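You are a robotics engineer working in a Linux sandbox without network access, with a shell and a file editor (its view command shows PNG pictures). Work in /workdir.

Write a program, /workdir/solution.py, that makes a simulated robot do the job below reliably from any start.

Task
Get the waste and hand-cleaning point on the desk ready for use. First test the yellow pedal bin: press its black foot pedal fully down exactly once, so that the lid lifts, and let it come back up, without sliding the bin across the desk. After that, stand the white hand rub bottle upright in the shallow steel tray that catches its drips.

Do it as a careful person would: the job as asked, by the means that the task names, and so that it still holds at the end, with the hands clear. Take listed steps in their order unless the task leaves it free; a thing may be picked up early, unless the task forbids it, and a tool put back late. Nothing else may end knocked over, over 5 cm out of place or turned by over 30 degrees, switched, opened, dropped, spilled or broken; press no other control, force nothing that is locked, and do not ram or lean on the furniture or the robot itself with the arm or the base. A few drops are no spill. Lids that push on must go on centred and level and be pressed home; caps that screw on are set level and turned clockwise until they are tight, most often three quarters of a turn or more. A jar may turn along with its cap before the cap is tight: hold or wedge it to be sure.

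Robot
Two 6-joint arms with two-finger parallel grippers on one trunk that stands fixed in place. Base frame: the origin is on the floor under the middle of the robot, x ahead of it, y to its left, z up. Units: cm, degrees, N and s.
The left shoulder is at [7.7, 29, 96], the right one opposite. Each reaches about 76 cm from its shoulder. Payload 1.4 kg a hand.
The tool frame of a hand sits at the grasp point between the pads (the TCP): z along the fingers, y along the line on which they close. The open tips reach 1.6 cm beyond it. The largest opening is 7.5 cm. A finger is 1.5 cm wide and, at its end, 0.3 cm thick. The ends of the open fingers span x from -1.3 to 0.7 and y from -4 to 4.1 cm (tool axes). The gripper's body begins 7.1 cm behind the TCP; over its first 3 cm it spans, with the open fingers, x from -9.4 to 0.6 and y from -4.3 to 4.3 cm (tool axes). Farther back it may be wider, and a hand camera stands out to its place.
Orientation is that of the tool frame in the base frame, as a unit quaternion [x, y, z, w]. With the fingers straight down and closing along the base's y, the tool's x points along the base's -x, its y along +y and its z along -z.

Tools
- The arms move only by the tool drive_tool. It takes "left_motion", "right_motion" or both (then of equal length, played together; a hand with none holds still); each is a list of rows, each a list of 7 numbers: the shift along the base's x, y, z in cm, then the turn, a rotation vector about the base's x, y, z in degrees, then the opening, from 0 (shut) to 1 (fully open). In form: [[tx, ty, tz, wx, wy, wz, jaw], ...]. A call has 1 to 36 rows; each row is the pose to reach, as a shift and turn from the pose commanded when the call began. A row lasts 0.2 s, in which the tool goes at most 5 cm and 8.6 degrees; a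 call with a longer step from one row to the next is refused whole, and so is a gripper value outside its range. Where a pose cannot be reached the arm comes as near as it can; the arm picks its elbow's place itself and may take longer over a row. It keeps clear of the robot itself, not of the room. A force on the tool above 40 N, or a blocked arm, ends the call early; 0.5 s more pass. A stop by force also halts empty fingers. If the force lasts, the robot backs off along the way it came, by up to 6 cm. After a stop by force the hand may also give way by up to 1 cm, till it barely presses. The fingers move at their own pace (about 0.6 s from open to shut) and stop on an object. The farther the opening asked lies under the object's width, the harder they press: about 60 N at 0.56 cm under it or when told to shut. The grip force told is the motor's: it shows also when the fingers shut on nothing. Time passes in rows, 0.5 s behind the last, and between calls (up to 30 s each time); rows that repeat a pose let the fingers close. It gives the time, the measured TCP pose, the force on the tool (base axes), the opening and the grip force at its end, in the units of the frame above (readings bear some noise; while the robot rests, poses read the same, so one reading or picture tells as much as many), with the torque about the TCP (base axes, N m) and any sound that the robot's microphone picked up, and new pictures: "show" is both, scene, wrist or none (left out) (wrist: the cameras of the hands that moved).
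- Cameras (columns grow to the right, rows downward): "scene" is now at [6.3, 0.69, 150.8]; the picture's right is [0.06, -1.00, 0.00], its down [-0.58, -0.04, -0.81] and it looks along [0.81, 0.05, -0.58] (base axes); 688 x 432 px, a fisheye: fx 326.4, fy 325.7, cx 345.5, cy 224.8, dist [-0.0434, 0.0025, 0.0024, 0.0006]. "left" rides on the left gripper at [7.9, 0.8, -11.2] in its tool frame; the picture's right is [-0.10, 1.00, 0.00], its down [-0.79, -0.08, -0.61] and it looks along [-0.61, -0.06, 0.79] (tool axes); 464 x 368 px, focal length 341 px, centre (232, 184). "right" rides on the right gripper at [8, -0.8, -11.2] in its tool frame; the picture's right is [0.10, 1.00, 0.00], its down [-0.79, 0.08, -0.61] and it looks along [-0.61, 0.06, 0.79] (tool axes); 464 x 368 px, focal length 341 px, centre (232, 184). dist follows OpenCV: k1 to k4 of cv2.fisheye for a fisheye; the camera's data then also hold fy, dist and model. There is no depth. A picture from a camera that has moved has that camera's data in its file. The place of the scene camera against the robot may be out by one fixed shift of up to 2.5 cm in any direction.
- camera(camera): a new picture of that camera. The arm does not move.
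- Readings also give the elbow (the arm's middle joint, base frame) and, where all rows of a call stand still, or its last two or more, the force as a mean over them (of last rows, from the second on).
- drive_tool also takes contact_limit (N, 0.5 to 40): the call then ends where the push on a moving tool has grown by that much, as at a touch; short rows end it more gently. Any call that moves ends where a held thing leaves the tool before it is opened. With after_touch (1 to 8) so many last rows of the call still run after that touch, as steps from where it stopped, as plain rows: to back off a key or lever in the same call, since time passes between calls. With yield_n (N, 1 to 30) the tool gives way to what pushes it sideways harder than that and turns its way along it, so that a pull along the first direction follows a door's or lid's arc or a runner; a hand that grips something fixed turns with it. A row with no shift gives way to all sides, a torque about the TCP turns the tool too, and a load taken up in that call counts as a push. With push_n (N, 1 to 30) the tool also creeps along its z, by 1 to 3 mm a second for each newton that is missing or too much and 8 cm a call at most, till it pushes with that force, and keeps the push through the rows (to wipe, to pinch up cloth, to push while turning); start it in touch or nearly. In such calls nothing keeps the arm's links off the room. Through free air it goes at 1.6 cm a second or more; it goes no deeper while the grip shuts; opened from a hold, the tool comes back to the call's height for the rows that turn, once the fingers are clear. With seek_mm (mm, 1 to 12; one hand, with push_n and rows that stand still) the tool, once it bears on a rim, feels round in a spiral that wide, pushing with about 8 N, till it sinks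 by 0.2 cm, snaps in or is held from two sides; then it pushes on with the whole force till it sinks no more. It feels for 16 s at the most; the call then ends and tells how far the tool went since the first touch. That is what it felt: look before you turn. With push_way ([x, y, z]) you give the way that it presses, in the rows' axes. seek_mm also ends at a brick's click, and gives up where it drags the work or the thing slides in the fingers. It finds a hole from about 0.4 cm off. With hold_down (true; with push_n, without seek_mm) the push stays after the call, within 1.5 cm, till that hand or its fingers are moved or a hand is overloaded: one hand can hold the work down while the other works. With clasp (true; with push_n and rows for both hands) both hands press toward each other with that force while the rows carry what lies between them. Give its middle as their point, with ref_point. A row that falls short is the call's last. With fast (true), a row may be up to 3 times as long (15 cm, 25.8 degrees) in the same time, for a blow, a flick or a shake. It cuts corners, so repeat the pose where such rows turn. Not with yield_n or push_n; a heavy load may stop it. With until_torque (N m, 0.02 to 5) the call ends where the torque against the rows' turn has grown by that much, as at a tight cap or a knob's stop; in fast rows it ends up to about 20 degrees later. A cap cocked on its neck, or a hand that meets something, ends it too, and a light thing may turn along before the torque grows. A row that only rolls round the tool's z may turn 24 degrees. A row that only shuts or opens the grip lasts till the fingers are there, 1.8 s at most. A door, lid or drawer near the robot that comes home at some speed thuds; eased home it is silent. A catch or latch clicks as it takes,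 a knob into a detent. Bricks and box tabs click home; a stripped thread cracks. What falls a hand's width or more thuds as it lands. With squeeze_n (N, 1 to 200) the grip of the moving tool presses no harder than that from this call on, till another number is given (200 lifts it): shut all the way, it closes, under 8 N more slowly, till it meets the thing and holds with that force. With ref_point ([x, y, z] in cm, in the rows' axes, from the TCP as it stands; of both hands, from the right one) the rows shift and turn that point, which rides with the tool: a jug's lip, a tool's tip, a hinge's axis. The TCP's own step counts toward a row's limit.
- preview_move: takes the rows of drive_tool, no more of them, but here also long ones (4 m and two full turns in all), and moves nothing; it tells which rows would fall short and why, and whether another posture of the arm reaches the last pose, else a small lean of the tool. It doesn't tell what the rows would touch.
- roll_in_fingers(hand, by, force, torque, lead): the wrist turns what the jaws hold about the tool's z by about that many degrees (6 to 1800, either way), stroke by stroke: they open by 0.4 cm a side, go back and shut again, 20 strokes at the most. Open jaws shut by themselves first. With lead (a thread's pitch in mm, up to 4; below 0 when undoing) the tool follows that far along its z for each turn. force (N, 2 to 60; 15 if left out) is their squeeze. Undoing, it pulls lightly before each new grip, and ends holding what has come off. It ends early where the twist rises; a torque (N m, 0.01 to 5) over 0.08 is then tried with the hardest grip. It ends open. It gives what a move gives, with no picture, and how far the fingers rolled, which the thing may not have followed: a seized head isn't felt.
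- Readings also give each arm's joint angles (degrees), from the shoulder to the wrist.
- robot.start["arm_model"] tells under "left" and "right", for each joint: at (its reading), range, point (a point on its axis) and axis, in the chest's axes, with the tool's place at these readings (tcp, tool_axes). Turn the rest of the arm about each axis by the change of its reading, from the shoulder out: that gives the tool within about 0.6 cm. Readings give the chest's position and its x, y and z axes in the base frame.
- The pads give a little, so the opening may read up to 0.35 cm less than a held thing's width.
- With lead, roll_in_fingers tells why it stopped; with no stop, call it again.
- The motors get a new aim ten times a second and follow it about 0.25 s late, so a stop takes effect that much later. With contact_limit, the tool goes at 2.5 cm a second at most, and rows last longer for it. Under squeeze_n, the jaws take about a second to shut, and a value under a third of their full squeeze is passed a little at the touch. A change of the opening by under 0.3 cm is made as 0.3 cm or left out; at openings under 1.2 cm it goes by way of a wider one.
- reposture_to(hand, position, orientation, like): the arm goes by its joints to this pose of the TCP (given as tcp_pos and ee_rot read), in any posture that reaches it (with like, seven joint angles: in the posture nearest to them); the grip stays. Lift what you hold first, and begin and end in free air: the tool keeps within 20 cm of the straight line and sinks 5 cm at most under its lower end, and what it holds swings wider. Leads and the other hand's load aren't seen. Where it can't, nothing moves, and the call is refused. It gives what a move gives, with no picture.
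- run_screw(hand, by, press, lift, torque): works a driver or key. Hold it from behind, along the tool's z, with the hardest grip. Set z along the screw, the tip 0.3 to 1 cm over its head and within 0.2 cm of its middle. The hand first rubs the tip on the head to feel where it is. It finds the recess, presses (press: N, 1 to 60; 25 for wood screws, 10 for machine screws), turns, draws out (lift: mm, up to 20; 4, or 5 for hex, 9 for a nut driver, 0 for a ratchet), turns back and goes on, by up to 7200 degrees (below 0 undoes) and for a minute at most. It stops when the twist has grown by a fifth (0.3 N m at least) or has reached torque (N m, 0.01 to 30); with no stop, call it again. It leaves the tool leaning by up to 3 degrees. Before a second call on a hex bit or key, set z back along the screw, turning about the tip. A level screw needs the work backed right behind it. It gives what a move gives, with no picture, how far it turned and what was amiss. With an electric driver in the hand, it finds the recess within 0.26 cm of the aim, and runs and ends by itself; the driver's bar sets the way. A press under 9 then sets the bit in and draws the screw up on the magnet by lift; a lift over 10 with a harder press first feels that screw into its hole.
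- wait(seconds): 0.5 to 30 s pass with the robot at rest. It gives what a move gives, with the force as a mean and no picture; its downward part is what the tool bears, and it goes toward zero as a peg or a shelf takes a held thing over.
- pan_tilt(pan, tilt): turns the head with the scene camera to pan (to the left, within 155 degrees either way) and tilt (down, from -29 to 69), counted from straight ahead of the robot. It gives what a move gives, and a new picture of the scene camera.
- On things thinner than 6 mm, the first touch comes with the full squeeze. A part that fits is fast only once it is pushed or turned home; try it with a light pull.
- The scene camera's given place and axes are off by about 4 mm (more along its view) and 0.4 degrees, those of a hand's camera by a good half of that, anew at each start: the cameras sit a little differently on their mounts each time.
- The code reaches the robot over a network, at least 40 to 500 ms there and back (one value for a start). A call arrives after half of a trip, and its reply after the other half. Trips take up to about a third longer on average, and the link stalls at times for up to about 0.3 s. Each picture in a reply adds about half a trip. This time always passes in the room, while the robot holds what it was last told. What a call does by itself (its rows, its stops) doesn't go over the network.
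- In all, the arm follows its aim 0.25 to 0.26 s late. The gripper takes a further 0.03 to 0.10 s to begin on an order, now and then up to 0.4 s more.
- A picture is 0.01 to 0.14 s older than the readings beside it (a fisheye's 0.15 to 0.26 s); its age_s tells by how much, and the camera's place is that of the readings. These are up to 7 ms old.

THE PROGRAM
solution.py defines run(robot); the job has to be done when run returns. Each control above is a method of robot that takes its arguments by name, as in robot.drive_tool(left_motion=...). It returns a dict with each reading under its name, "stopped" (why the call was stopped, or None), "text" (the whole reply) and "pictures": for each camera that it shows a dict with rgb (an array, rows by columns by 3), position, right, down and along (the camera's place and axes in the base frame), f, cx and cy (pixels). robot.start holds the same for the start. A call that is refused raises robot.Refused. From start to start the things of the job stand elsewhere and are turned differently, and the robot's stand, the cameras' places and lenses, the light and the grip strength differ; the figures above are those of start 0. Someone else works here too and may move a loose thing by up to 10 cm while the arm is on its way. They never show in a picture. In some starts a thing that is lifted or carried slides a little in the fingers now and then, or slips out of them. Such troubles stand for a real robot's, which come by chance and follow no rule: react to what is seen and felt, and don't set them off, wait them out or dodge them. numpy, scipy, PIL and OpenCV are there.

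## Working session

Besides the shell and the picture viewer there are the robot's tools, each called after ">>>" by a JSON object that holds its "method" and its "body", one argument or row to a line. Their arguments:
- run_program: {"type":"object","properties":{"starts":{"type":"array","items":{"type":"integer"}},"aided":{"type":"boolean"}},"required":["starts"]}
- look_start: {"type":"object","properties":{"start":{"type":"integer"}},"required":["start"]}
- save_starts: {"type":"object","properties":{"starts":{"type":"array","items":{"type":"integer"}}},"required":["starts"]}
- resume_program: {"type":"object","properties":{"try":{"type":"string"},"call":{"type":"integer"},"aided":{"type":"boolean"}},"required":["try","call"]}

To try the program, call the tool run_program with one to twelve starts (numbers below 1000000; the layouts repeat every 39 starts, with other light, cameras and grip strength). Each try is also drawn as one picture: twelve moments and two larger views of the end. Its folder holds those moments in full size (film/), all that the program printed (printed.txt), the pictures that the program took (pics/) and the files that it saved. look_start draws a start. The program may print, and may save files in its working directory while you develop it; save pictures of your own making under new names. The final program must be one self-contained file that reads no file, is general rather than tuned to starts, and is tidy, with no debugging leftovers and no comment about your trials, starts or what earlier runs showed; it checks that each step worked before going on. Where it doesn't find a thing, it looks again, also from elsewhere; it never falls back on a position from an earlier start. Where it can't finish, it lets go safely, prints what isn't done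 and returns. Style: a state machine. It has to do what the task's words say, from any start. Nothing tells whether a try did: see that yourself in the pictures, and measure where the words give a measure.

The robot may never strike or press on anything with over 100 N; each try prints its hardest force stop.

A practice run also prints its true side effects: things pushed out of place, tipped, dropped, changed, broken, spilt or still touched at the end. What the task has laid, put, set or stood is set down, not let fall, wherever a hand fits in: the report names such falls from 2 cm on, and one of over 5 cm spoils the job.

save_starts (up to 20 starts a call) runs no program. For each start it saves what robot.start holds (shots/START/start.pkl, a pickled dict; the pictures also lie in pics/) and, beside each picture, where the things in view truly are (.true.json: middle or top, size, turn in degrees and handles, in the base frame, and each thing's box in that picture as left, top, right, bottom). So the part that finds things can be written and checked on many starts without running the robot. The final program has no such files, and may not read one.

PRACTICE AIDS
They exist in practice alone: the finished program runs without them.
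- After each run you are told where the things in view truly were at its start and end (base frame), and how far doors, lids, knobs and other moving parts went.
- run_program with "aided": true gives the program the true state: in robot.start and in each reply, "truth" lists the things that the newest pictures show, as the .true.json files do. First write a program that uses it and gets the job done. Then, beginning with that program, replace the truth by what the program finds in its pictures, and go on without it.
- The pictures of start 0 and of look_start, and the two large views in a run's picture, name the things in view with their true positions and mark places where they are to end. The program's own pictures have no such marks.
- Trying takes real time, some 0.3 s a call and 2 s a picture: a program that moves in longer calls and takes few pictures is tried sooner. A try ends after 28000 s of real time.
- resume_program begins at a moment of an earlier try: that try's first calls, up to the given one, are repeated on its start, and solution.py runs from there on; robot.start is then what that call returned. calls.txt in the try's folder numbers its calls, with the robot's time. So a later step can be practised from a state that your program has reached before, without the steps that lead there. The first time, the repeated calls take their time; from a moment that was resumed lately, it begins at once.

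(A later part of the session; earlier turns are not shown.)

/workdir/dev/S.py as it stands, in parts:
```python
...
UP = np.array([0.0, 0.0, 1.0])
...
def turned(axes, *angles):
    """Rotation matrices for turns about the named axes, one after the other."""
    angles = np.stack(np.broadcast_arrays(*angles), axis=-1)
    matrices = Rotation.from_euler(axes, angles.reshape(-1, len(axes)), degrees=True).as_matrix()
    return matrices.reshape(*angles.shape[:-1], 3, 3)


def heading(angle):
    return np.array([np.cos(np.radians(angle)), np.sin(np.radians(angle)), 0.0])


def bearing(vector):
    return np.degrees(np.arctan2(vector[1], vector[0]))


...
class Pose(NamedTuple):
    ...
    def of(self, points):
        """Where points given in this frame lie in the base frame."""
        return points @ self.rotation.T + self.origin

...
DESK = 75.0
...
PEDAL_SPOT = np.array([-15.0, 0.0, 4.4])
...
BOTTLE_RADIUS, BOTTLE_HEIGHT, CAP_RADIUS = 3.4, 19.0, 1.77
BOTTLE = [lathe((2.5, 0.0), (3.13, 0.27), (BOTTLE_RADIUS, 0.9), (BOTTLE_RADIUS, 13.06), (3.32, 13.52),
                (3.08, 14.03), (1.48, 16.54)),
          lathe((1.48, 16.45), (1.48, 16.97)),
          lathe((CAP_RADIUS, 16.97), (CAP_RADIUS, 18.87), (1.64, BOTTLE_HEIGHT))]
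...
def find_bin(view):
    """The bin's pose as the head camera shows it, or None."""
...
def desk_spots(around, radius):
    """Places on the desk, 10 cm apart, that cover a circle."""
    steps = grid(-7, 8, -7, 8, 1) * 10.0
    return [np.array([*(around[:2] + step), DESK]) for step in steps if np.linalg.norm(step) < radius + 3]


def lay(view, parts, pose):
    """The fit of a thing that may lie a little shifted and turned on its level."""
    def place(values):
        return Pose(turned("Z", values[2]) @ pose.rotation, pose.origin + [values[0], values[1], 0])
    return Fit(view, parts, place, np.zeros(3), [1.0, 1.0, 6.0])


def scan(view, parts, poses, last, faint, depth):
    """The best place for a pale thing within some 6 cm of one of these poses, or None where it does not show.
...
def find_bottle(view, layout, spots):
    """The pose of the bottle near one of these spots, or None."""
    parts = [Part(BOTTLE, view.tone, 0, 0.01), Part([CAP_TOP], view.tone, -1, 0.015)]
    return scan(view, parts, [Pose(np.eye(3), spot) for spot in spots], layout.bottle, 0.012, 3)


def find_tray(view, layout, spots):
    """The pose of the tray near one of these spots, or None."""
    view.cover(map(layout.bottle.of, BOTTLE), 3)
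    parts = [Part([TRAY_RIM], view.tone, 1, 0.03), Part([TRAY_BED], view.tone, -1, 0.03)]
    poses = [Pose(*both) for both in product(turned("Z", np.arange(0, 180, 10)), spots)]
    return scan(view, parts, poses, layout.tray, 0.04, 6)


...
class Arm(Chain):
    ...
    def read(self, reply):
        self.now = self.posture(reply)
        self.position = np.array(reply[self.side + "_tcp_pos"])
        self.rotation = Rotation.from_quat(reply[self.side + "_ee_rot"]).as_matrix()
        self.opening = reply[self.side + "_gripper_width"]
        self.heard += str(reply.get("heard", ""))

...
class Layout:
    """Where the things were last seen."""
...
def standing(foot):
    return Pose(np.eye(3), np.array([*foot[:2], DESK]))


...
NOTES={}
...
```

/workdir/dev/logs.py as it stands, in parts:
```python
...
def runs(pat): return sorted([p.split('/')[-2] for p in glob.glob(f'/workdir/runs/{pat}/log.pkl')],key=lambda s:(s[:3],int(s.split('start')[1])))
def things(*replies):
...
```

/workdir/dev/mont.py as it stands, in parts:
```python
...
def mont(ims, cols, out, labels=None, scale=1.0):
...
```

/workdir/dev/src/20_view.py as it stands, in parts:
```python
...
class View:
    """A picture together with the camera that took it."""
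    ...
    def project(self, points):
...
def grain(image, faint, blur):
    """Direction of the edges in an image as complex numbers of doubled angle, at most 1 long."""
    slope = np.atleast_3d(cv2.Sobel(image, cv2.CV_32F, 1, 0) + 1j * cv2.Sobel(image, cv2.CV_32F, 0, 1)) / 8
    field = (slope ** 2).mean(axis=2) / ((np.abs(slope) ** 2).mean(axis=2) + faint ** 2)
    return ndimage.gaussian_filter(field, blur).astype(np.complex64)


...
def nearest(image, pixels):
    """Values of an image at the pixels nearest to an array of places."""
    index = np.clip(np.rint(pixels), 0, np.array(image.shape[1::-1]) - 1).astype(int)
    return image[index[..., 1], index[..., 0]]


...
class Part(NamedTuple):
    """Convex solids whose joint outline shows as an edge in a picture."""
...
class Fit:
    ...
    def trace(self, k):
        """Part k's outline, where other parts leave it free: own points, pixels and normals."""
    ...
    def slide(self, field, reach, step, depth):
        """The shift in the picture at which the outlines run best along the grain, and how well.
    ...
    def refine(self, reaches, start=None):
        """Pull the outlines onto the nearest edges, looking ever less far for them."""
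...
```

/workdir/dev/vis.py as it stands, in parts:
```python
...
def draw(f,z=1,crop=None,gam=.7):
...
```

>>> {"method": "run_program", "body": {
  "starts": [2,3,5,7,8,13,16,19,24,26,29,35],
  "aided": true
}}

```text
start 2: the program ran to its end; ended at 60 s after 34 calls; force stops 0; side effects: counter rub tipped; counter rub was dropped, not set down; hand rub bottle was let fall 9 cm into its place; picture: runs/035_start2/film.png
truly, at the start (base frame, cm): soiled waste bin pedal middle [70.4, -14.6, 78.9], turned to -0.0 degrees (shut 0.0, open 6.0); hand rub bottle middle [60.9, -3.3, 84.5], turned 56.0 degrees; instrument tray top [61.8, 14.2, 75.3], turned 143.0 degrees; instrument tray middle [61.8, 14.2, 75.9], turned 143.0 degrees
truly, at the end (base frame, cm): soiled waste bin pedal middle [70.4, -14.6, 78.9], turned to -0.0 degrees (shut 0.0, open 6.0); hand rub bottle middle [52.8, -5.0, 78.3], turned -54.0 degrees; instrument tray top [61.8, 14.2, 75.3], turned 143.0 degrees
truly, parts that move: soiled waste bin pedal turns from 0 (shut) to 6 (open) degrees: -0 at the start, -0 to -0 on the way, -0 at the end; soiled waste bin lid turns from 0 (shut) to 94 (open) degrees: -0 at the start, -0 to -0 on the way, -0 at the end
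CARRY_BOTTLE: FAKE drop

start 3: the program ran to its end; ended at 73 s after 39 calls; force stops 0; side effects: counter rub tipped; counter rub on the floor; counter rub was dropped, not set down; picture: runs/035_start3/film.png
truly, at the start (base frame, cm): soiled waste bin pedal middle [53.9, -22.7, 78.9], turned to -0.0 degrees (shut 0.0, open 6.0); hand rub bottle middle [61.6, 1.7, 84.5], turned -110.0 degrees; instrument tray top [63.9, 15.4, 75.3], turned 0.0 degrees; instrument tray middle [63.9, 15.4, 75.9], turned 0.0 degrees
truly, at the end (base frame, cm): soiled waste bin pedal middle [53.9, -22.7, 78.9], turned to -0.0 degrees (shut 0.0, open 6.0); hand rub bottle middle [18.7, 48.0, 3.4], turned -138.0 degrees; instrument tray top [63.9, 15.4, 75.3], turned 1.0 degrees
truly, parts that move: soiled waste bin pedal turns from 0 (shut) to 6 (open) degrees: -0 at the start, -0 to -0 on the way, -0 at the end; soiled waste bin lid turns from 0 (shut) to 94 (open) degrees: -0 at the start, -0 to -0 on the way, -0 at the end
CARRY_BOTTLE: FAKE drop

start 5: the program ran to its end; ended at 60 s after 34 calls; force stops 0; side effects: counter rub tipped; counter rub was dropped, not set down; hand rub bottle was let fall 9 cm into its place; picture: runs/035_start5/film.png
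truly, at the start (base frame, cm): soiled waste bin pedal middle [37.3, -68.6, 78.9], turned to -0.0 degrees (shut 0.0, open 6.0); hand rub bottle middle [38.7, -54.7, 84.5], turned -48.0 degrees; instrument tray top [61.2, -42.4, 75.3], turned -137.0 degrees; soiled waste bin middle [47.5, -79.6, 92.2], turned -137.0 degrees; treatment plan sheet middle [15.1, -91.7, 75.0], its own corners [[-3.1, -90.8, 75.0], [8.3, -108.5, 75.1], [33.3, -92.5, 75.1], [22.0, -74.8, 75.0]], 100% lying open; soiled waste bin lid middle [47.4, -79.5, 111.3], turned to -0.0 degrees (shut 0.0, open 94.0)
truly, at the end (base frame, cm): soiled waste bin pedal middle [37.3, -68.6, 78.9], turned to -0.0 degrees (shut 0.0, open 6.0); hand rub bottle middle [62.2, -38.9, 78.8], turned -47.0 degrees; instrument tray top [61.2, -42.3, 75.3], turned -137.0 degrees
truly, parts that move: soiled waste bin pedal turns from 0 (shut) to 6 (open) degrees: -0 at the start, -0 to -0 on the way, -0 at the end; soiled waste bin lid turns from 0 (shut) to 94 (open) degrees: -0 at the start, -0 to -0 on the way, -0 at the end; desk phone zero key slides from 0 (shut) to 2 (open) mm: -0 at the start, -0 to -0 on the way, -0 at the end; desk phone nine key slides from 0 (shut) to 2 (open) mm: -0 at the start, -0 to -0 on the way, -0 at the end
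CARRY_BOTTLE: FAKE drop

start 7: the program ran to its end; ended at 78 s after 40 calls; force stops 0; side effects: counter rub tipped; counter rub was dropped, not set down; hand rub bottle was let fall 8 cm into its place; picture: runs/035_start7/film.png
truly, at the start (base frame, cm): soiled waste bin pedal middle [63.1, -9.9, 78.9], turned to -0.0 degrees (shut 0.0, open 6.0); hand rub bottle middle [52.8, 7.6, 84.5], turned 85.0 degrees; instrument tray middle [61.8, 32.1, 75.9], turned -121.0 degrees
truly, at the end (base frame, cm): soiled waste bin pedal middle [63.1, -9.9, 78.9], turned to -0.0 degrees (shut 0.0, open 6.0); hand rub bottle middle [52.5, 10.7, 78.4], turned 152.0 degrees; instrument tray top [61.8, 32.1, 75.3], turned -121.0 degrees
truly, parts that move: soiled waste bin pedal turns from 0 (shut) to 6 (open) degrees: -0 at the start, -0 to -0 on the way, -0 at the end; soiled waste bin lid turns from 0 (shut) to 94 (open) degrees: -0 at the start, -0 to -0 on the way, -0 at the end
CARRY_BOTTLE: FAKE drop

start 8: the program ran to its end; ended at 58 s after 33 calls; force stops 0; side effects: none; picture: runs/035_start8/film.png
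truly, at the start (base frame, cm): soiled waste bin pedal middle [60.3, 36.6, 78.9], turned to -0.0 degrees (shut 0.0, open 6.0); hand rub bottle middle [37.9, 38.6, 84.5], turned 79.0 degrees; instrument tray middle [44.5, 60.1, 75.9], turned -81.0 degrees
truly, at the end (base frame, cm): soiled waste bin pedal middle [60.3, 36.6, 78.9], turned to -0.0 degrees (shut 0.0, open 6.0); hand rub bottle middle [41.4, 50.4, 86.3], turned 86.0 degrees; instrument tray top [44.5, 60.1, 75.3], turned -81.0 degrees
truly, parts that move: soiled waste bin pedal turns from 0 (shut) to 6 (open) degrees: -0 at the start, -0 to -0 on the way, -0 at the end; soiled waste bin lid turns from 0 (shut) to 94 (open) degrees: -0 at the start, -0 to -0 on the way, -0 at the end
CARRY_BOTTLE: FAKE drop

start 13: the program ran to its end; ended at 78 s after 37 calls; force stops 0; side effects: counter rub tipped; counter rub was dropped, not set down; hand rub bottle was let fall 9 cm into its place; picture: runs/035_start13/film.png
truly, at the start (base frame, cm): soiled waste bin pedal middle [55.4, -24.6, 78.9], turned to -0.0 degrees (shut 0.0, open 6.0); hand rub bottle middle [64.4, -7.0, 84.5], turned 168.0 degrees; instrument tray top [65.8, 13.2, 75.3], turned 122.0 degrees; instrument tray middle [65.8, 13.2, 75.9], turned 122.0 degrees
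truly, at the end (base frame, cm): soiled waste bin pedal middle [55.4, -24.6, 78.9], turned to -0.0 degrees (shut 0.0, open 6.0); hand rub bottle middle [55.8, -9.6, 78.4], turned 138.0 degrees; instrument tray top [65.8, 13.2, 75.3], turned 122.0 degrees
truly, parts that move: soiled waste bin pedal turns from 0 (shut) to 6 (open) degrees: -0 at the start, -0 to -0 on the way, -0 at the end; soiled waste bin lid turns from 0 (shut) to 94 (open) degrees: -0 at the start, -0 to -0 on the way, -0 at the end
CARRY_BOTTLE: FAKE drop

start 16: the program ran to its end; ended at 200 s after 146 calls; force stops 0; side effects: counter rub tipped; picture: runs/035_start16/film.png
truly, at the start (base frame, cm): soiled waste bin pedal middle [60.5, -6.9, 78.9], turned to -0.0 degrees (shut 0.0, open 6.0); hand rub bottle middle [55.3, 8.2, 84.5], turned 145.0 degrees; instrument tray top [62.0, 27.9, 75.3], turned 76.0 degrees; instrument tray middle [62.0, 27.9, 75.9], turned 76.0 degrees
truly, at the end (base frame, cm): soiled waste bin pedal middle [60.5, -6.9, 78.9], turned to -0.0 degrees (shut 0.0, open 6.0); hand rub bottle middle [55.6, 4.3, 78.4], turned 167.0 degrees; instrument tray top [62.1, 27.9, 75.3], turned 76.0 degrees
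truly, parts that move: soiled waste bin pedal turns from 0 (shut) to 6 (open) degrees: -0 at the start, -0 to -0 on the way, -0 at the end; soiled waste bin lid turns from 0 (shut) to 94 (open) degrees: -0 at the start, -0 to -0 on the way, -0 at the end
CARRY_BOTTLE: the left arm stopped: stopped in row 4 (left hand): the held thing left the tool; the commanded pose is now the measured one
SURVEY: the bottle is not to be seen standing
SURVEY: the bottle is not to be seen standing
SURVEY: the bottle is not to be seen standing
SURVEY: the bottle is not to be seen standing
SURVEY: the bottle is not to be seen standing
Not done: the bottle was not seen standing in the tray.

start 19: the program ran to its end; ended at 66 s after 33 calls; force stops 0; side effects: counter rub tipped; counter rub on the floor; counter rub was dropped, not set down; picture: runs/035_start19/film.png
truly, at the start (base frame, cm): soiled waste bin pedal middle [51.9, -23.3, 78.9], turned to -0.0 degrees (shut 0.0, open 6.0); hand rub bottle middle [57.0, -4.4, 84.5], turned 48.0 degrees; instrument tray top [61.1, 13.8, 75.3], turned 42.0 degrees; instrument tray middle [61.1, 13.8, 75.9], turned 42.0 degrees
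truly, at the end (base frame, cm): soiled waste bin pedal middle [51.9, -23.3, 78.9], turned to -0.0 degrees (shut 0.0, open 6.0); hand rub bottle middle [33.5, 51.4, 3.4], turned -116.0 degrees; instrument tray top [61.1, 13.8, 75.3], turned 42.0 degrees
truly, parts that move: soiled waste bin pedal turns from 0 (shut) to 6 (open) degrees: -0 at the start, -0 to -0 on the way, -0 at the end; soiled waste bin lid turns from 0 (shut) to 94 (open) degrees: -0 at the start, -0 to -0 on the way, -0 at the end
CARRY_BOTTLE: FAKE drop

start 24: the program ran to its end; ended at 70 s after 38 calls; force stops 0; side effects: counter rub tipped; counter rub was dropped, not set down; hand rub bottle was let fall 8 cm into its place; picture: runs/035_start24/film.png
truly, at the start (base frame, cm): soiled waste bin pedal middle [64.4, -26.4, 78.9], turned to -0.0 degrees (shut 0.0, open 6.0); hand rub bottle middle [61.5, -12.8, 84.5], turned 35.0 degrees; instrument tray top [67.5, 11.2, 75.3], turned 177.0 degrees
truly, at the end (base frame, cm): soiled waste bin pedal middle [64.4, -26.4, 78.9], turned to -0.0 degrees (shut 0.0, open 6.0); hand rub bottle middle [65.3, -10.2, 78.4], turned -2.0 degrees; instrument tray top [67.5, 11.2, 75.3], turned 177.0 degrees
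truly, parts that move: soiled waste bin pedal turns from 0 (shut) to 6 (open) degrees: -0 at the start, -0 to -0 on the way, -0 at the end; soiled waste bin lid turns from 0 (shut) to 94 (open) degrees: -0 at the start, -0 to -0 on the way, -0 at the end
CARRY_BOTTLE: FAKE drop

start 26: the program ran to its end; ended at 80 s after 37 calls; force stops 0; side effects: counter rub tipped; counter rub was dropped, not set down; hand rub bottle was let fall 8 cm into its place; picture: runs/035_start26/film.png
truly, at the start (base frame, cm): soiled waste bin pedal middle [60.3, -9.2, 78.9], turned to -0.0 degrees (shut 0.0, open 6.0); hand rub bottle middle [50.5, 15.8, 84.5], turned -7.0 degrees; instrument tray top [71.4, 17.3, 75.3], turned 147.0 degrees; instrument tray middle [71.4, 17.3, 75.9], turned 147.0 degrees
truly, at the end (base frame, cm): soiled waste bin pedal middle [60.3, -9.2, 78.9], turned to -0.0 degrees (shut 0.0, open 6.0); hand rub bottle middle [50.3, 6.6, 78.4], turned -41.0 degrees; instrument tray top [71.4, 17.3, 75.3], turned 147.0 degrees
truly, parts that move: soiled waste bin pedal turns from 0 (shut) to 6 (open) degrees: -0 at the start, -0 to -0 on the way, -0 at the end; soiled waste bin lid turns from 0 (shut) to 94 (open) degrees: -0 at the start, -0 to -0 on the way, -0 at the end
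CARRY_BOTTLE: FAKE drop

start 29: the program ran to its end; ended at 59 s after 33 calls; force stops 0; side effects: counter rub tipped; counter rub was dropped, not set down; hand rub bottle was let fall 7 cm into its place; picture: runs/035_start29/film.png
truly, at the start (base frame, cm): soiled waste bin pedal middle [50.5, -19.2, 78.9], turned to -0.0 degrees (shut 0.0, open 6.0); hand rub bottle middle [50.2, 0.3, 84.5], turned 137.0 degrees; instrument tray top [58.3, 17.4, 75.3], turned -117.0 degrees; instrument tray middle [58.3, 17.4, 75.9], turned -117.0 degrees
truly, at the end (base frame, cm): soiled waste bin pedal middle [50.5, -19.2, 78.9], turned to -0.0 degrees (shut 0.0, open 6.0); hand rub bottle middle [59.8, 19.9, 78.8], turned 153.0 degrees
truly, parts that move: soiled waste bin pedal turns from 0 (shut) to 6 (open) degrees: -0 at the start, -0 to -0 on the way, -0 at the end; soiled waste bin lid turns from 0 (shut) to 94 (open) degrees: -0 at the start, -0 to -0 on the way, -0 at the end
CARRY_BOTTLE: FAKE drop

start 35: the program ran to its end; ended at 59 s after 35 calls; force stops 0; side effects: counter rub tipped; counter rub was dropped, not set down; picture: runs/035_start35/film.png
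truly, at the start (base frame, cm): soiled waste bin pedal middle [57.2, -16.1, 78.9], turned to -0.0 degrees (shut 0.0, open 6.0); hand rub bottle middle [66.4, 2.6, 84.5], turned 57.0 degrees; instrument tray top [56.1, 21.0, 75.3], turned -88.0 degrees; instrument tray middle [56.1, 21.0, 75.9], turned -88.0 degrees
truly, at the end (base frame, cm): soiled waste bin pedal middle [57.2, -16.2, 78.9], turned to -0.0 degrees (shut 0.0, open 6.0); hand rub bottle middle [73.9, 10.5, 78.4], turned -129.0 degrees; instrument tray top [56.0, 21.0, 75.3], turned -88.0 degrees
truly, parts that move: soiled waste bin pedal turns from 0 (shut) to 6 (open) degrees: -0 at the start, -0 to -0 on the way, -0 at the end; soiled waste bin lid turns from 0 (shut) to 94 (open) degrees: -0 at the start, -0 to -0 on the way, -0 at the end
CARRY_BOTTLE: FAKE drop
```

```bash
cd /workdir/dev; cat > t30.py <<'E'
from vis import *; from logs import *
ims=[]
for run in runs('034*')+runs('035*'):
    L=log(run); r=[r for n,k,r in L if n in('camera','pan_tilt') and 'scene' in r['pictures']]
    r=r[-1] if '16' not in run else r[8]
    T=things(r); v=View(r['pictures']['scene'])
    if 'bottle' not in T or T['bottle']['centre'][2]<70: continue
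    print(run[9:],T['bottle'])
    c=v.project(np.array(T['bottle']['centre'])).astype(int)
    ims.append(cv2.cvtColor(r['pictures']['scene']['rgb'],cv2.COLOR_RGB2BGR)[c[1]-50:c[1]+50,c[0]-80:c[0]+80])
mont(ims,4,'../view/z.png',scale=1.8)
E
python3 t30.py | cut -c1-200; cat src/20_view.py | sed -n '1,290p' | grep -n "def \|class " 
```

```text
0 {'name': 'hand rub bottle', 'centre': [72.1, 9.2, 78.4], 'size': [6.8, 6.8, 19.0], 'yaw': 12.0, 'tilt': 90, 'foot_top_z': [74.3, 82.4]}
2 {'name': 'hand rub bottle', 'centre': [52.8, -5.0, 78.3], 'size': [6.8, 6.8, 19.0], 'yaw': -54.0, 'tilt': 91, 'foot_top_z': [74.3, 82.3]}
5 {'name': 'hand rub bottle', 'centre': [62.2, -38.9, 78.8], 'size': [6.8, 6.8, 19.0], 'yaw': -47.0, 'tilt': 90, 'foot_top_z': [74.4, 83.2]}
7 {'name': 'hand rub bottle', 'centre': [52.5, 10.7, 78.4], 'size': [6.8, 6.8, 19.0], 'yaw': 152.0, 'tilt': 90, 'foot_top_z': [73.5, 83.2]}
8 {'name': 'hand rub bottle', 'centre': [41.4, 50.4, 86.3], 'size': [6.8, 6.8, 19.0], 'yaw': 86.0, 'tilt': 0, 'foot_top_z': [76.8, 95.8]}
13 {'name': 'hand rub bottle', 'centre': [55.8, -9.6, 78.4], 'size': [6.8, 6.8, 19.0], 'yaw': 138.0, 'tilt': 90, 'foot_top_z': [73.6, 83.2]}
16 {'name': 'hand rub bottle', 'centre': [56.5, 11.4, 84.5], 'size': [6.8, 6.8, 19.0], 'yaw': 151.0, 'tilt': 0, 'foot_top_z': [75.0, 94.0]}
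24 {'name': 'hand rub bottle', 'centre': [65.3, -10.2, 78.4], 'size': [6.8, 6.8, 19.0], 'yaw': -2.0, 'tilt': 90, 'foot_top_z': [73.5, 83.2]}
26 {'name': 'hand rub bottle', 'centre': [50.3, 6.6, 78.4], 'size': [6.8, 6.8, 19.0], 'yaw': -41.0, 'tilt': 90, 'foot_top_z': [73.6, 83.1]}
29 {'name': 'hand rub bottle', 'centre': [59.8, 19.9, 78.8], 'size': [6.8, 6.8, 19.0], 'yaw': 153.0, 'tilt': 90, 'foot_top_z': [75.1, 82.4]}
35 {'name': 'hand rub bottle', 'centre': [73.9, 10.5, 78.4], 'size': [6.8, 6.8, 19.0], 'yaw': -129.0, 'tilt': 90, 'foot_top_z': [74.2, 82.5]}
3:class View:
6:    def __init__(self, picture, shift=(0.0, 0.0, 0.0)):
16:    def project(self, points):
26:    def rays(self, pixels):
35:    def on_level(self, pixel, height):
40:    def shows(self, pixels, margin=3):
45:    def share_shown(self, points):
48:    def before(self, solid, points):
54:    def cover(self, solids, margin):
63:    def cover_balls(self, centres, radii):
70:    def smooth(self):
74:    def tone(self):
79:    def is_pale(self):
84:    def is_yellow(self):
89:    def yellow(self):
96:    def dark(self):
102:def grid(left, right, top, bottom, step):
106:def grain(image, faint, blur):
113:def alignment(grains, normals):
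118:def nearest(image, pixels):
124:def sample(image, pixels):
132:def flattener(eye, target):
138:    def flatten(points):
144:def outline(eye, solids, spacing=0.009):
166:def in_picture(view, points, ways):
173:def edge_strength(slope, sign):
177:def find_edges(image, pixels, normals, reach, sign):
194:class Part(NamedTuple):
203:class Fit:
210:    def __init__(self, view, parts, place, guess, spread):
217:    def pose(self):
220:    def trace(self, k):
231:    def slide(self, field, reach, step, depth):
249:    def search(self, merit, rounds=7, draws=300):
261:    def refine(self, reaches, start=None):
285:    def misses(self, values, found):
```

View /workdir/view/z.png

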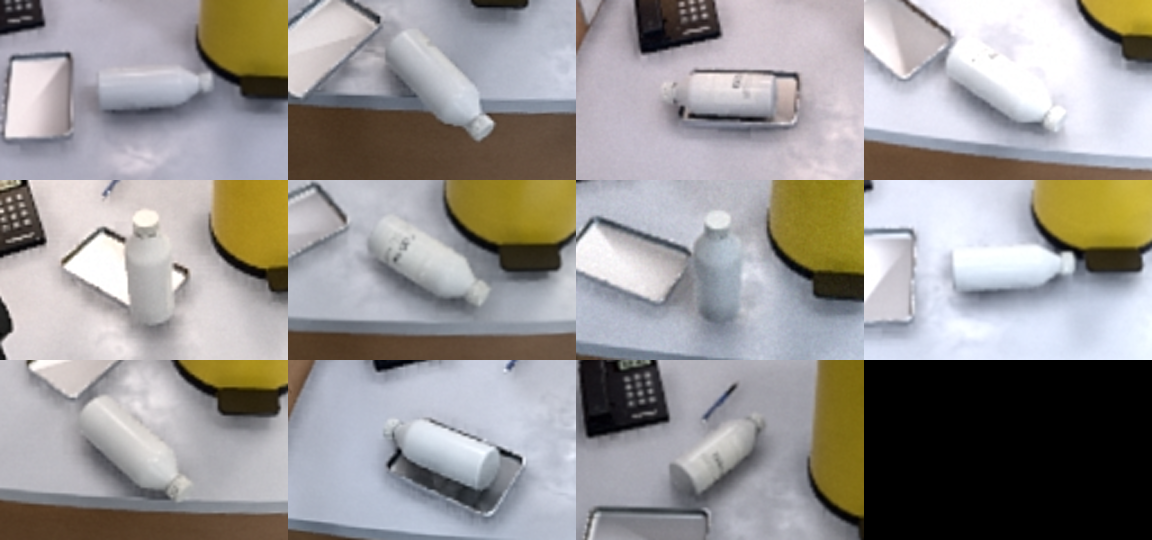

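```bash
cd /workdir/dev; sed -n 203,290p src/20_view.py; cat vis.py | head -30; cat > t31.py <<'E'
# lying-bottle finder scores
from vis import *; from logs import *; import S,time,sys,pickle
from multiprocessing import Pool
np.set_printoptions(precision=1,suppress=True)
def one(run):
    L=log(run); P=[r for n,k,r in L if n in('camera','pan_tilt') and 'scene' in r['pictures']]
    r=P[-1] if 'start16' not in run else P[11]
    T=things(r); lay=Layout()
    sv=[x for n,k,x in L if n=='note' and k=='survey'][0]
    lay.bin,lay.bottle,lay.tray=(Pose(*sv[k]) for k in('bin','bottle','tray'))
    v=View(r['pictures']['scene']); b=find_bin(v); v=View(r['pictures']['scene'],(DESK-b.origin[2])*UP)
    off=np.r_[(lay.bottle.origin-things(*P[:3])['bottle']['centre'])[:2],0]
    spots=desk_spots(lay.bin.of(PEDAL_SPOT),60); lay.bottle=standing(lay.tray.origin)
    t=time.time(); find_bottle(v,lay,spots); s0=max(x[0] for x in S.NOTES['scan']['fits']); t1=time.time()
    poses=[Pose(R,spot+BOTTLE_RADIUS*UP) for R,spot in product(turned('ZY',np.arange(0,360,15),90),spots)]
    p=scan(v,[Part(BOTTLE,v.tone,0,.01)],poses,None,.012,3); F=sorted(S.NOTES['scan']['fits'],key=lambda x:-x[0]); p=F[0][1]
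    other=[x[0] for x in F if np.linalg.norm(x[1].of(18*UP)-p.of(18*UP))>3][:1]
    lay.bottle=p; tr=find_tray(v,lay,spots); st=max(x[0] for x in S.NOTES['scan']['fits'])
    return '%s stand %.2f lie %.2f next %s t %.1f %.1f head %.0f err %s tray %.2f %s'%(run[9:],s0,F[0][0],np.round(other,2).tolist(),t1-t,time.time()-t1,bearing(p.rotation[:,2]),p.of(9.5*UP)-off-T['bottle']['centre'] if 'bottle' in T else None,st,tr and tr.origin-lay.tray.origin),(run,lay.bin,lay.tray,p,F[0][0],L[0][2]['arm_model'],L[0][2]['chest position'])
out=[]
with Pool(2) as P:
    for s,o in P.imap(one,runs('034*')+runs('035*')): print(s); out.append(o)
pickle.dump(out,open('lying.pkl','wb'))
E
python3 t31.py
```

```text
class Fit:
    """Lays the outlines of a model on the edges of a picture.

    place(values) gives the model's pose. guess and spread are what is known
    of the values beforehand. shares tells for each part how much of its outline fits.
    """

    def __init__(self, view, parts, place, guess, spread):
        self.view, self.parts, self.place = view, parts, place
        self.guess, self.spread = np.array(guess, float), np.array(spread, float)
        self.values = self.guess.copy()
        self.shares = np.zeros(len(parts))

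    @property
    def pose(self):
        return self.place(self.values)

    def trace(self, k):
        """Part k's outline, where other parts leave it free: own points, pixels and normals."""
        view, pose = self.view, self.pose
        points, ways = outline(view.eye, [pose.of(solid) for solid in self.parts[k].solids])
        pixels, normals = in_picture(view, points, ways)
        free = (points - view.eye) @ view.axes[2] > 1.0
        for j in self.parts[k].behind:
            for solid in self.parts[j].solids:
                free &= ~view.before(pose.of(solid), points)
        return (points[free] - pose.origin) @ pose.rotation, pixels[free], normals[free]

    def slide(self, field, reach, step, depth):
        """The shift in the picture at which the outlines run best along the grain, and how well.

        Only those stretches count that are pale at a depth of so many pixels inside.
        """
        view = self.view
        _, pixels, normals = map(np.concatenate, zip(*map(self.trace, range(len(self.parts)))))
        seen = np.any([view.shows(pixels + shift) for shift in reach / 2 * grid(-1, 2, -1, 2, 1)], axis=0)
        least = 0.6 * max(seen.sum(), min(len(seen), 60))
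        stride = 1 + seen.sum() // 120
        pixels, normals = pixels[seen][::stride], normals[seen][::stride]
        shifts = grid(-reach, reach + 1, -reach, reach + 1, step)
        moved = pixels + shifts[:, None]
        free = view.shows(moved)
        match = alignment(nearest(field, moved), normals) * nearest(view.is_pale, moved - depth * normals)
        score = np.sum(match * free, axis=1) / np.maximum(free.sum(axis=1), least / stride + 1)
        return shifts[score.argmax()], score.max()

    def search(self, merit, rounds=7, draws=300):
        """Draw values ever closer round those that merit(array of values) likes best."""
        random = np.random.default_rng(0)
        root = np.diag(1.3 * self.spread)
        for _ in range(rounds):
            values = self.values + random.standard_normal((draws, len(self.values))) @ root.T
            score = merit(values) - 0.002 * np.sum(((values - self.guess) / self.spread) ** 2, axis=1)
            best = values[np.argsort(-score)[:draws // 10]]
            self.values = best.mean(axis=0)
            root = np.linalg.cholesky(1.3 * np.cov(best.T) + 0.1 * root @ root.T)
        return self

    def refine(self, reaches, start=None):
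        """Pull the outlines onto the nearest edges, looking ever less far for them."""
        self.values = self.values if start is None else start
        for reach in reaches:
            found = []
            for k, part in enumerate(self.parts):
                points, pixels, normals = self.trace(k)
                seen = self.view.shows(pixels)
                offset, strength = find_edges(part.image, pixels[seen], normals[seen], reach, part.sign)
                found.append((points[seen], pixels[seen] + offset[:, None] * normals[seen],
                              normals[seen], strength > part.faint))
            soft = max(0.5, reach / 4)
            for _ in range(4):
                miss = np.concatenate(self.misses(self.values, found))
                slopes = np.stack([(np.concatenate(self.misses(self.values + step, found)) - miss) / 1e-3
                                   for step in 1e-3 * np.diag(self.spread)], axis=1)
                weight = 0.25 / (soft ** 2 + miss ** 2)
                self.values = self.values - self.spread * np.linalg.solve(
                    (slopes.T * weight) @ slopes + np.eye(len(self.values)),
                    slopes.T @ (weight * miss) + (self.values - self.guess) / self.spread)
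        self.shares = np.array([np.sum(np.abs(miss) < 1.2) / max(len(item[0]), 15)
                                for miss, item in zip(self.misses(self.values, found), found)])
        return self

    def misses(self, values, found):
        pose = self.place(values)
        return [np.sum((self.view.project(pose.of(points)) - edges) * normals, axis=1)[good]
                for points, edges, normals, good in found]


from S import *
import pickle; from mont import mont
from scipy.optimize import least_squares
np.set_printoptions(precision=2,suppress=True,linewidth=200)
def draw(f,z=1,crop=None,gam=.7):
    v=f.view
    im=cv2.resize(v.rgb.astype(np.uint8)[...,::-1],None,fx=z,fy=z,interpolation=cv2.INTER_CUBIC); im=(255*(im/255.)**gam).astype(np.uint8); A=[]
    for k in range(len(f.parts)):
        _,uv,_=f.trace(k); A.append(uv)
        for u in uv[v.shows(uv)]: cv2.circle(im,(int(round((u[0]+.5)*z-.5)),int(round((u[1]+.5)*z-.5))),1,[(0,0,255),(255,0,0),(0,200,0)][k%3],-1)
    if crop:
        c=(np.concatenate(A).mean(0)*z).astype(int); im=cv2.getRectSubPix(im,(crop[0],crop[1]),(float(c[0]),float(c[1])))
    return im
def hull_dist(f,vals,k,solids,edges):
    v=f.view; S=[f.place(vals).of(s) for s in solids]; fl=flattener(v.eye,np.concatenate(S).mean(0))
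    E=fl(edges); d=[]
    for s in S:
        e=ConvexHull(fl(s)).equations; d.append((E@e[:,:2].T+e[:,2]).max(1))
    return np.min(d,0)*v.focal[0]
def solve_shape(fits,solids_of,s0,sig):
    """joint LS over shape and poses, with the edges that the fits found"""
    Es=[[f.view.eye+100*f.view.rays(it[1][it[3]]) for it in f.found] for f in fits]
    ns=len(s0); nv=[len(f.values) for f in fits]; off=np.cumsum([ns]+nv)
    def res(f,i,S,val): return np.concatenate([hull_dist(f,val,k,S[k],Es[i][k]) for k in range(len(S))])
    s=np.array(s0,float)
    for it in range(6):
        S=solids_of(s); SD=[solids_of(s+.02*d) for d in np.diag(sig)]
        H=np.eye(off[-1]); g=np.zeros(off[-1]); g[:ns]=(s-s0)/sig
        for i,f in enumerate(fits):
            r=res(f,i,S,f.values); idx=np.r_[:ns,off[i]:off[i+1]]
0 stand 0.20 lie 0.64 next [0.46] t 0.5 9.8 head -77 err [ 0.1 -0.1  0. ] tray 0.75 [-0.1 -0.1  0. ]
2 stand 0.14 lie 0.73 next [0.36] t 0.5 9.7 head -141 err [-0.1  0.1  0.1] tray 0.92 [-0.1 -0.   0. ]
3 stand 0.24 lie 0.36 next [0.36] t 0.5 9.5 head -88 err [ -13.3 -102.9   75. ] tray 0.70 [-0.1 -0.   0. ]
5 stand 0.19 lie 0.50 next [0.46] t 0.5 9.9 head 33 err [-2.6 -3.5 -0.4] tray 0.43 [ 0.1 -0.2  0. ]
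7 stand 0.16 lie 0.48 next [0.4] t 0.5 9.2 head 92 err [-31.1  17.2   0. ] tray 0.73 [-0.1  0.2  0. ]
8 stand 0.47 lie 0.42 next [0.31] t 0.5 9.6 head 150 err [ 3.2 51.2 -7.9] tray 0.49 [-0.1 -0.1  0. ]
13 stand 0.30 lie 0.74 next [0.42] t 0.5 8.8 head -132 err [0.1 0.1 0. ] tray 0.81 [-0.1 -0.   0. ]
16 stand 0.47 lie 0.49 next [0.47] t 0.4 8.7 head -105 err [ 1.9 13.8 -6.1] tray 0.92 [0.  0.1 0. ]
19 stand 0.25 lie 0.38 next [0.36] t 0.4 8.6 head -89 err [-13.  -99.1  75. ] tray 0.90 [-0.1 -0.   0. ]
24 stand 0.29 lie 0.67 next [0.37] t 0.5 9.1 head -90 err [ 0.1 -0.2  0. ] tray 0.67 [-0.1 -0.   0. ]
26 stand 0.24 lie 0.58 next [0.42] t 0.4 8.9 head -131 err [0.4 0.4 0. ] tray 0.93 [-0.1  0.1  0. ]
29 stand 0.29 lie 0.62 next [0.58] t 0.4 8.7 head 63 err [ 0.2  0.1 -0.4] tray 0.20 None
35 stand 0.17 lie 0.47 next [0.43] t 0.4 8.5 head -89 err [-25.7   9.4   0. ] tray 0.96 [-0.1  0.   0. ]
```

```bash
cd /workdir/dev; sed -n 40,62p src/20_view.py; python3 - <<'E'
s=open('t31.py').read()
s=s.replace("P[11]","P[15]").replace("90),spots)]","90),desk_spots(lay.tray.origin,35))]")
s=s.replace("p=scan(v,[Part(BOTTLE,v.tone,0,.01)],","B=BOTTLE[0]; top=Part([B[B[:,2]>13],*BOTTLE[1:]],v.tone,0,.01,behind=(0,)); p=scan(v,[Part([B[B[:,2]<14.1]],v.tone,0,.01,behind=(1,))]+[top]*int(sys.argv[1]),")
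open('t31.py','w').write(s)
E
python3 t31.py 2 | cut -d' ' -f1-17
```

```text
    def shows(self, pixels, margin=3):
        """Which pixels lie in the picture and are not covered by anything known."""
        inside = np.all((pixels >= margin) & (pixels <= self.size - 1 - margin), axis=-1)
        return inside & (nearest(self.hidden, pixels) == 0)

    def share_shown(self, points):
        return self.shows(self.project(points)).mean()

    def before(self, solid, points):
        """Which points lie on lines of sight that pass through this convex solid, or just by it."""
        flatten = flattener(self.eye, solid.mean(axis=0))
        sides = ConvexHull(flatten(solid)).equations
        return (flatten(points) @ sides[:, :2].T + sides[:, 2]).max(axis=1) < 0.006

    def cover(self, solids, margin):
        """Mark what lies behind these convex solids as not to be seen."""
        for solid in solids:
            ahead = solid[(solid - self.eye) @ self.axes[2] > 0.1]
            if len(ahead):
                hull = cv2.convexHull(np.rint(self.project(ahead)).astype(np.int32))
                cv2.fillConvexPoly(self.hidden, hull, 1)
                cv2.polylines(self.hidden, [hull], True, 1, 2 * margin + 1)

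0 stand 0.20 lie 0.58 next [0.35] t 0.5 8.6 head -76 err [0.1 0.  0.
2 stand 0.14 lie 0.72 next [0.33] t 0.5 9.2 head -141 err [-0.1  0.1 
3 stand 0.24 lie 0.30 next [0.29] t 0.5 8.6 head 91 err [31.2  8.5 75.
5 stand 0.19 lie 0.43 next [0.42] t 0.5 8.8 head -135 err [-1.6 -3.5 -0.4] tray
7 stand 0.16 lie 0.35 next [0.32] t 0.5 9.1 head -4 err [46.7 55.5  0.
8 stand 0.47 lie 0.34 next [0.31] t 0.5 9.6 head 152 err [ 2.9 51.1 -7.9]
13 stand 0.30 lie 0.72 next [0.36] t 0.5 9.5 head -132 err [0.  0.1 0.
16 stand 0.28 lie 0.36 next [0.36] t 0.5 9.4 head 16 err [ 5.3  8.3
19 stand 0.25 lie 0.28 next [0.28] t 0.5 9.6 head -92 err [ 11.8 -76.2 
24 stand 0.29 lie 0.62 next [0.34] t 0.5 10.0 head -90 err [ 0.1 -0.2 
26 stand 0.24 lie 0.38 next [0.36] t 0.5 10.3 head 47 err [0.9 1.  0.
29 stand 0.29 lie 0.41 next [0.37] t 0.5 10.6 head -116 err [-0.5 -3.6 -0.4] tray
35 stand 0.17 lie 0.42 next [0.39] t 0.5 9.8 head -88 err [-25.6   9.5
```

```bash
cd /workdir/dev; python3 - <<'E'
s=open('t31.py').read()
s=s.replace("np.arange(0,360,15)","np.arange(0,360,5)").replace("desk_spots(lay.tray.origin,35)","desk_spots(lost,25)")
s=s.replace("    spots=desk","    i=[j for j,(n,k,x) in enumerate(L) if n=='note' and k=='state' and x['state']=='PUT_BOTTLE_BACK'][0]; lost=np.array([x for n,k,x in L[:i] if n=='drive_tool'][-1][('right' if run.endswith('t5') else 'left')+'_tcp_pos'])\n    spots=desk")
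s=s.replace("[Part([B[B[:,2]<14.1]],v.tone,0,.01,behind=(1,))]+[top]*int(sys.argv[1])","[Part([B[B[:,2]<14.1]],v.tone,0,.01,behind=(1,))]+[top]*int(sys.argv[1]) if int(sys.argv[1]) else [Part(BOTTLE,v.tone,0,.01)]")
s=s.replace("p.of(9.5*UP)-off-T['bottle']['centre'] if","round(np.linalg.norm(p.of(9.5*UP)-off-T['bottle']['centre']),1) if")
open('t31.py','w').write(s)
E
python3 t31.py 2 | cut -d' ' -f1-14 > /tmp/a; python3 t31.py 0 | cut -d' ' -f4-16 > /tmp/b; paste /tmp/a /tmp/b
```

```text
0 stand 0.20 lie 0.61 next [] t 0.5 10.4 head -75 err 0.2	lie 0.63 next [0.38] t 0.5 7.9 head -77 err 0.1 tray 0.75
2 stand 0.14 lie 0.73 next [0.41] t 0.6 11.0 head -141 err 0.2	lie 0.73 next [0.46] t 0.5 8.2 head -141 err 0.2 tray 0.92
3 stand 0.24 lie 0.26 next [0.24] t 0.5 11.1 head 87 err 86.5	lie 0.29 next [0.29] t 0.5 8.0 head -92 err 88.1 tray 0.71
5 stand 0.19 lie 0.52 next [0.45] t 0.5 11.4 head 33 err 4.4	lie 0.48 next [0.48] t 0.5 7.9 head 42 err 1.4 tray 0.52
7 stand 0.16 lie 0.35 next [0.33] t 0.5 11.8 head -84 err 6.8	lie 0.38 next [0.34] t 0.5 8.7 head 56 err 21.5 tray 0.68
8 stand 0.47 lie 0.33 next [0.29] t 0.5 12.5 head -94 err 9.7	lie 0.30 next [0.29] t 0.5 8.8 head -107 err 9.6 tray 0.41
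13 stand 0.30 lie 0.72 next [0.43] t 0.6 12.3 head -132 err 0.1	lie 0.74 next [0.44] t 0.6 9.8 head -132 err 0.1 tray 0.81
16 stand 0.28 lie 0.39 next [0.36] t 0.6 12.6 head 15 err 13.8	lie 0.46 next [0.39] t 0.6 9.6 head -168 err 10.5 tray 0.77
19 stand 0.25 lie 0.30 next [0.29] t 0.5 12.5 head -92 err 107.4	lie 0.35 next [0.34] t 0.5 9.2 head -92 err 106.9 tray 0.90
24 stand 0.29 lie 0.62 next [] t 0.6 12.5 head -90 err 0.2	lie 0.66 next [] t 0.6 9.1 head -90 err 0.2 tray 0.67
26 stand 0.24 lie 0.47 next [0.41] t 0.6 12.3 head -131 err 0.5	lie 0.60 next [0.34] t 0.5 9.2 head -130 err 0.5 tray 0.93
29 stand 0.29 lie 0.40 next [0.37] t 0.6 12.6 head -111 err 3.7	lie 0.62 next [0.56] t 0.6 9.5 head 63 err 0.5 tray 0.20
35 stand 0.17 lie 0.48 next [0.38] t 0.5 12.0 head -101 err 25.9	lie 0.46 next [0.43] t 0.6 9.2 head 80 err 20.5 tray 0.83
```

```bash
cd /workdir/dev; cat > t32.py <<'E'
from vis import *; from logs import *
ims=[]
for run,h in (('035_start7',-122),('035_start16',-105),('035_start35',-39),('035_start5',43)):
    L=log(run); P=[r for n,k,r in L if n in('camera','pan_tilt') and 'scene' in r['pictures']]
    if '16' in run: print([(things(r).get('bottle',{}).get('centre'),r.get('head pan, tilt')) for r in P[8:17]])
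    r=P[-1] if 'start16' not in run else P[15]
    v=View(r['pictures']['scene']); b=find_bin(v); v=View(r['pictures']['scene'],(DESK-b.origin[2])*UP)
    sv=[x for n,k,x in L if n=='note' and k=='survey'][0]
    c=things(r)['bottle']['centre']+np.r_[(sv['bottle'][1]-things(*P[:3])['bottle']['centre'])[:2],0]
    f=lay(v,[Part(BOTTLE,v.tone,0,.01)],Pose(turned('ZY',h,90),c-9.5*heading(h))).refine((3,2,2))
    print(run,f.values,f.shares,[round(f.slide(grain(v.tone,.012,b),0,1,3)[1],2) for b in(.7,1.2)], nearest(v.is_pale,f.trace(0)[1]-3*f.trace(0)[2]).mean())
    ims.append(draw(f,2,(280,200),1))
mont(ims,4,'../view/z.png')
E
python3 t32.py; sed -n 69,100p src/20_view.py
```

```text
035_start7 [-0.1   0.81  3.69] [0.73] [np.float64(0.5), np.float64(0.44)] 1.0
[([56.5, 11.4, 84.5], None), ([56.5, 11.4, 84.5], None), ([56.5, 11.4, 84.5], None), ([56.5, 11.4, 84.5], None), ([56.5, 11.4, 84.5], None), ([56.5, 11.4, 84.5], None), ([56.5, 11.4, 84.5], None), ([58.6, 17.8, 87.9], None), ([59.3, 17.6, 86.3], None)]
035_start16 [-0.36  0.3   4.08] [0.33] [np.float64(0.12), np.float64(0.11)] 0.8923076923076924
035_start35 [-0.2   0.16  0.78] [0.73] [np.float64(0.53), np.float64(0.48)] 1.0
035_start5 [0.04 0.19 0.38] [0.85] [np.float64(0.54), np.float64(0.49)] 1.0
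    @cached_property
    def smooth(self):
        return cv2.GaussianBlur(self.rgb, (0, 0), 0.8)

    @cached_property
    def tone(self):
        """Logarithmic colour, in which an edge is as strong in shade as in light."""
        return np.log(self.smooth + 25.0)

    @cached_property
    def is_pale(self):
        low, high = self.smooth.min(axis=2), self.smooth.max(axis=2)
        return (low > 0.68 * high) & (low > 0.4 * np.percentile(low, 80))

    @cached_property
    def is_yellow(self):
        red, green, blue = np.moveaxis(self.smooth, -1, 0)
        return (green - blue > 0.45 * green + 12) & (green > 0.74 * red) & (green < 1.2 * red)

    @cached_property
    def yellow(self):
        """How yellow each pixel is: 0 for grey, about 1 for the bin."""
        red, green, blue = np.moveaxis(self.smooth, -1, 0)
        amount = np.minimum(red, green) - blue - 3 * np.maximum(red - 1.35 * green, 0)
        return np.maximum(amount, 0) / (np.median(amount[self.is_yellow]) if self.is_yellow.any() else 255)

    @cached_property
    def dark(self):
        """How dark each pixel is beside the bin's yellow, from 0 to 1."""
        level = np.median(self.smooth[self.is_yellow, 0]) if self.is_yellow.any() else 160
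        return np.clip((0.8 - self.smooth.max(axis=2) / level) / 0.3, 0, 1)
```

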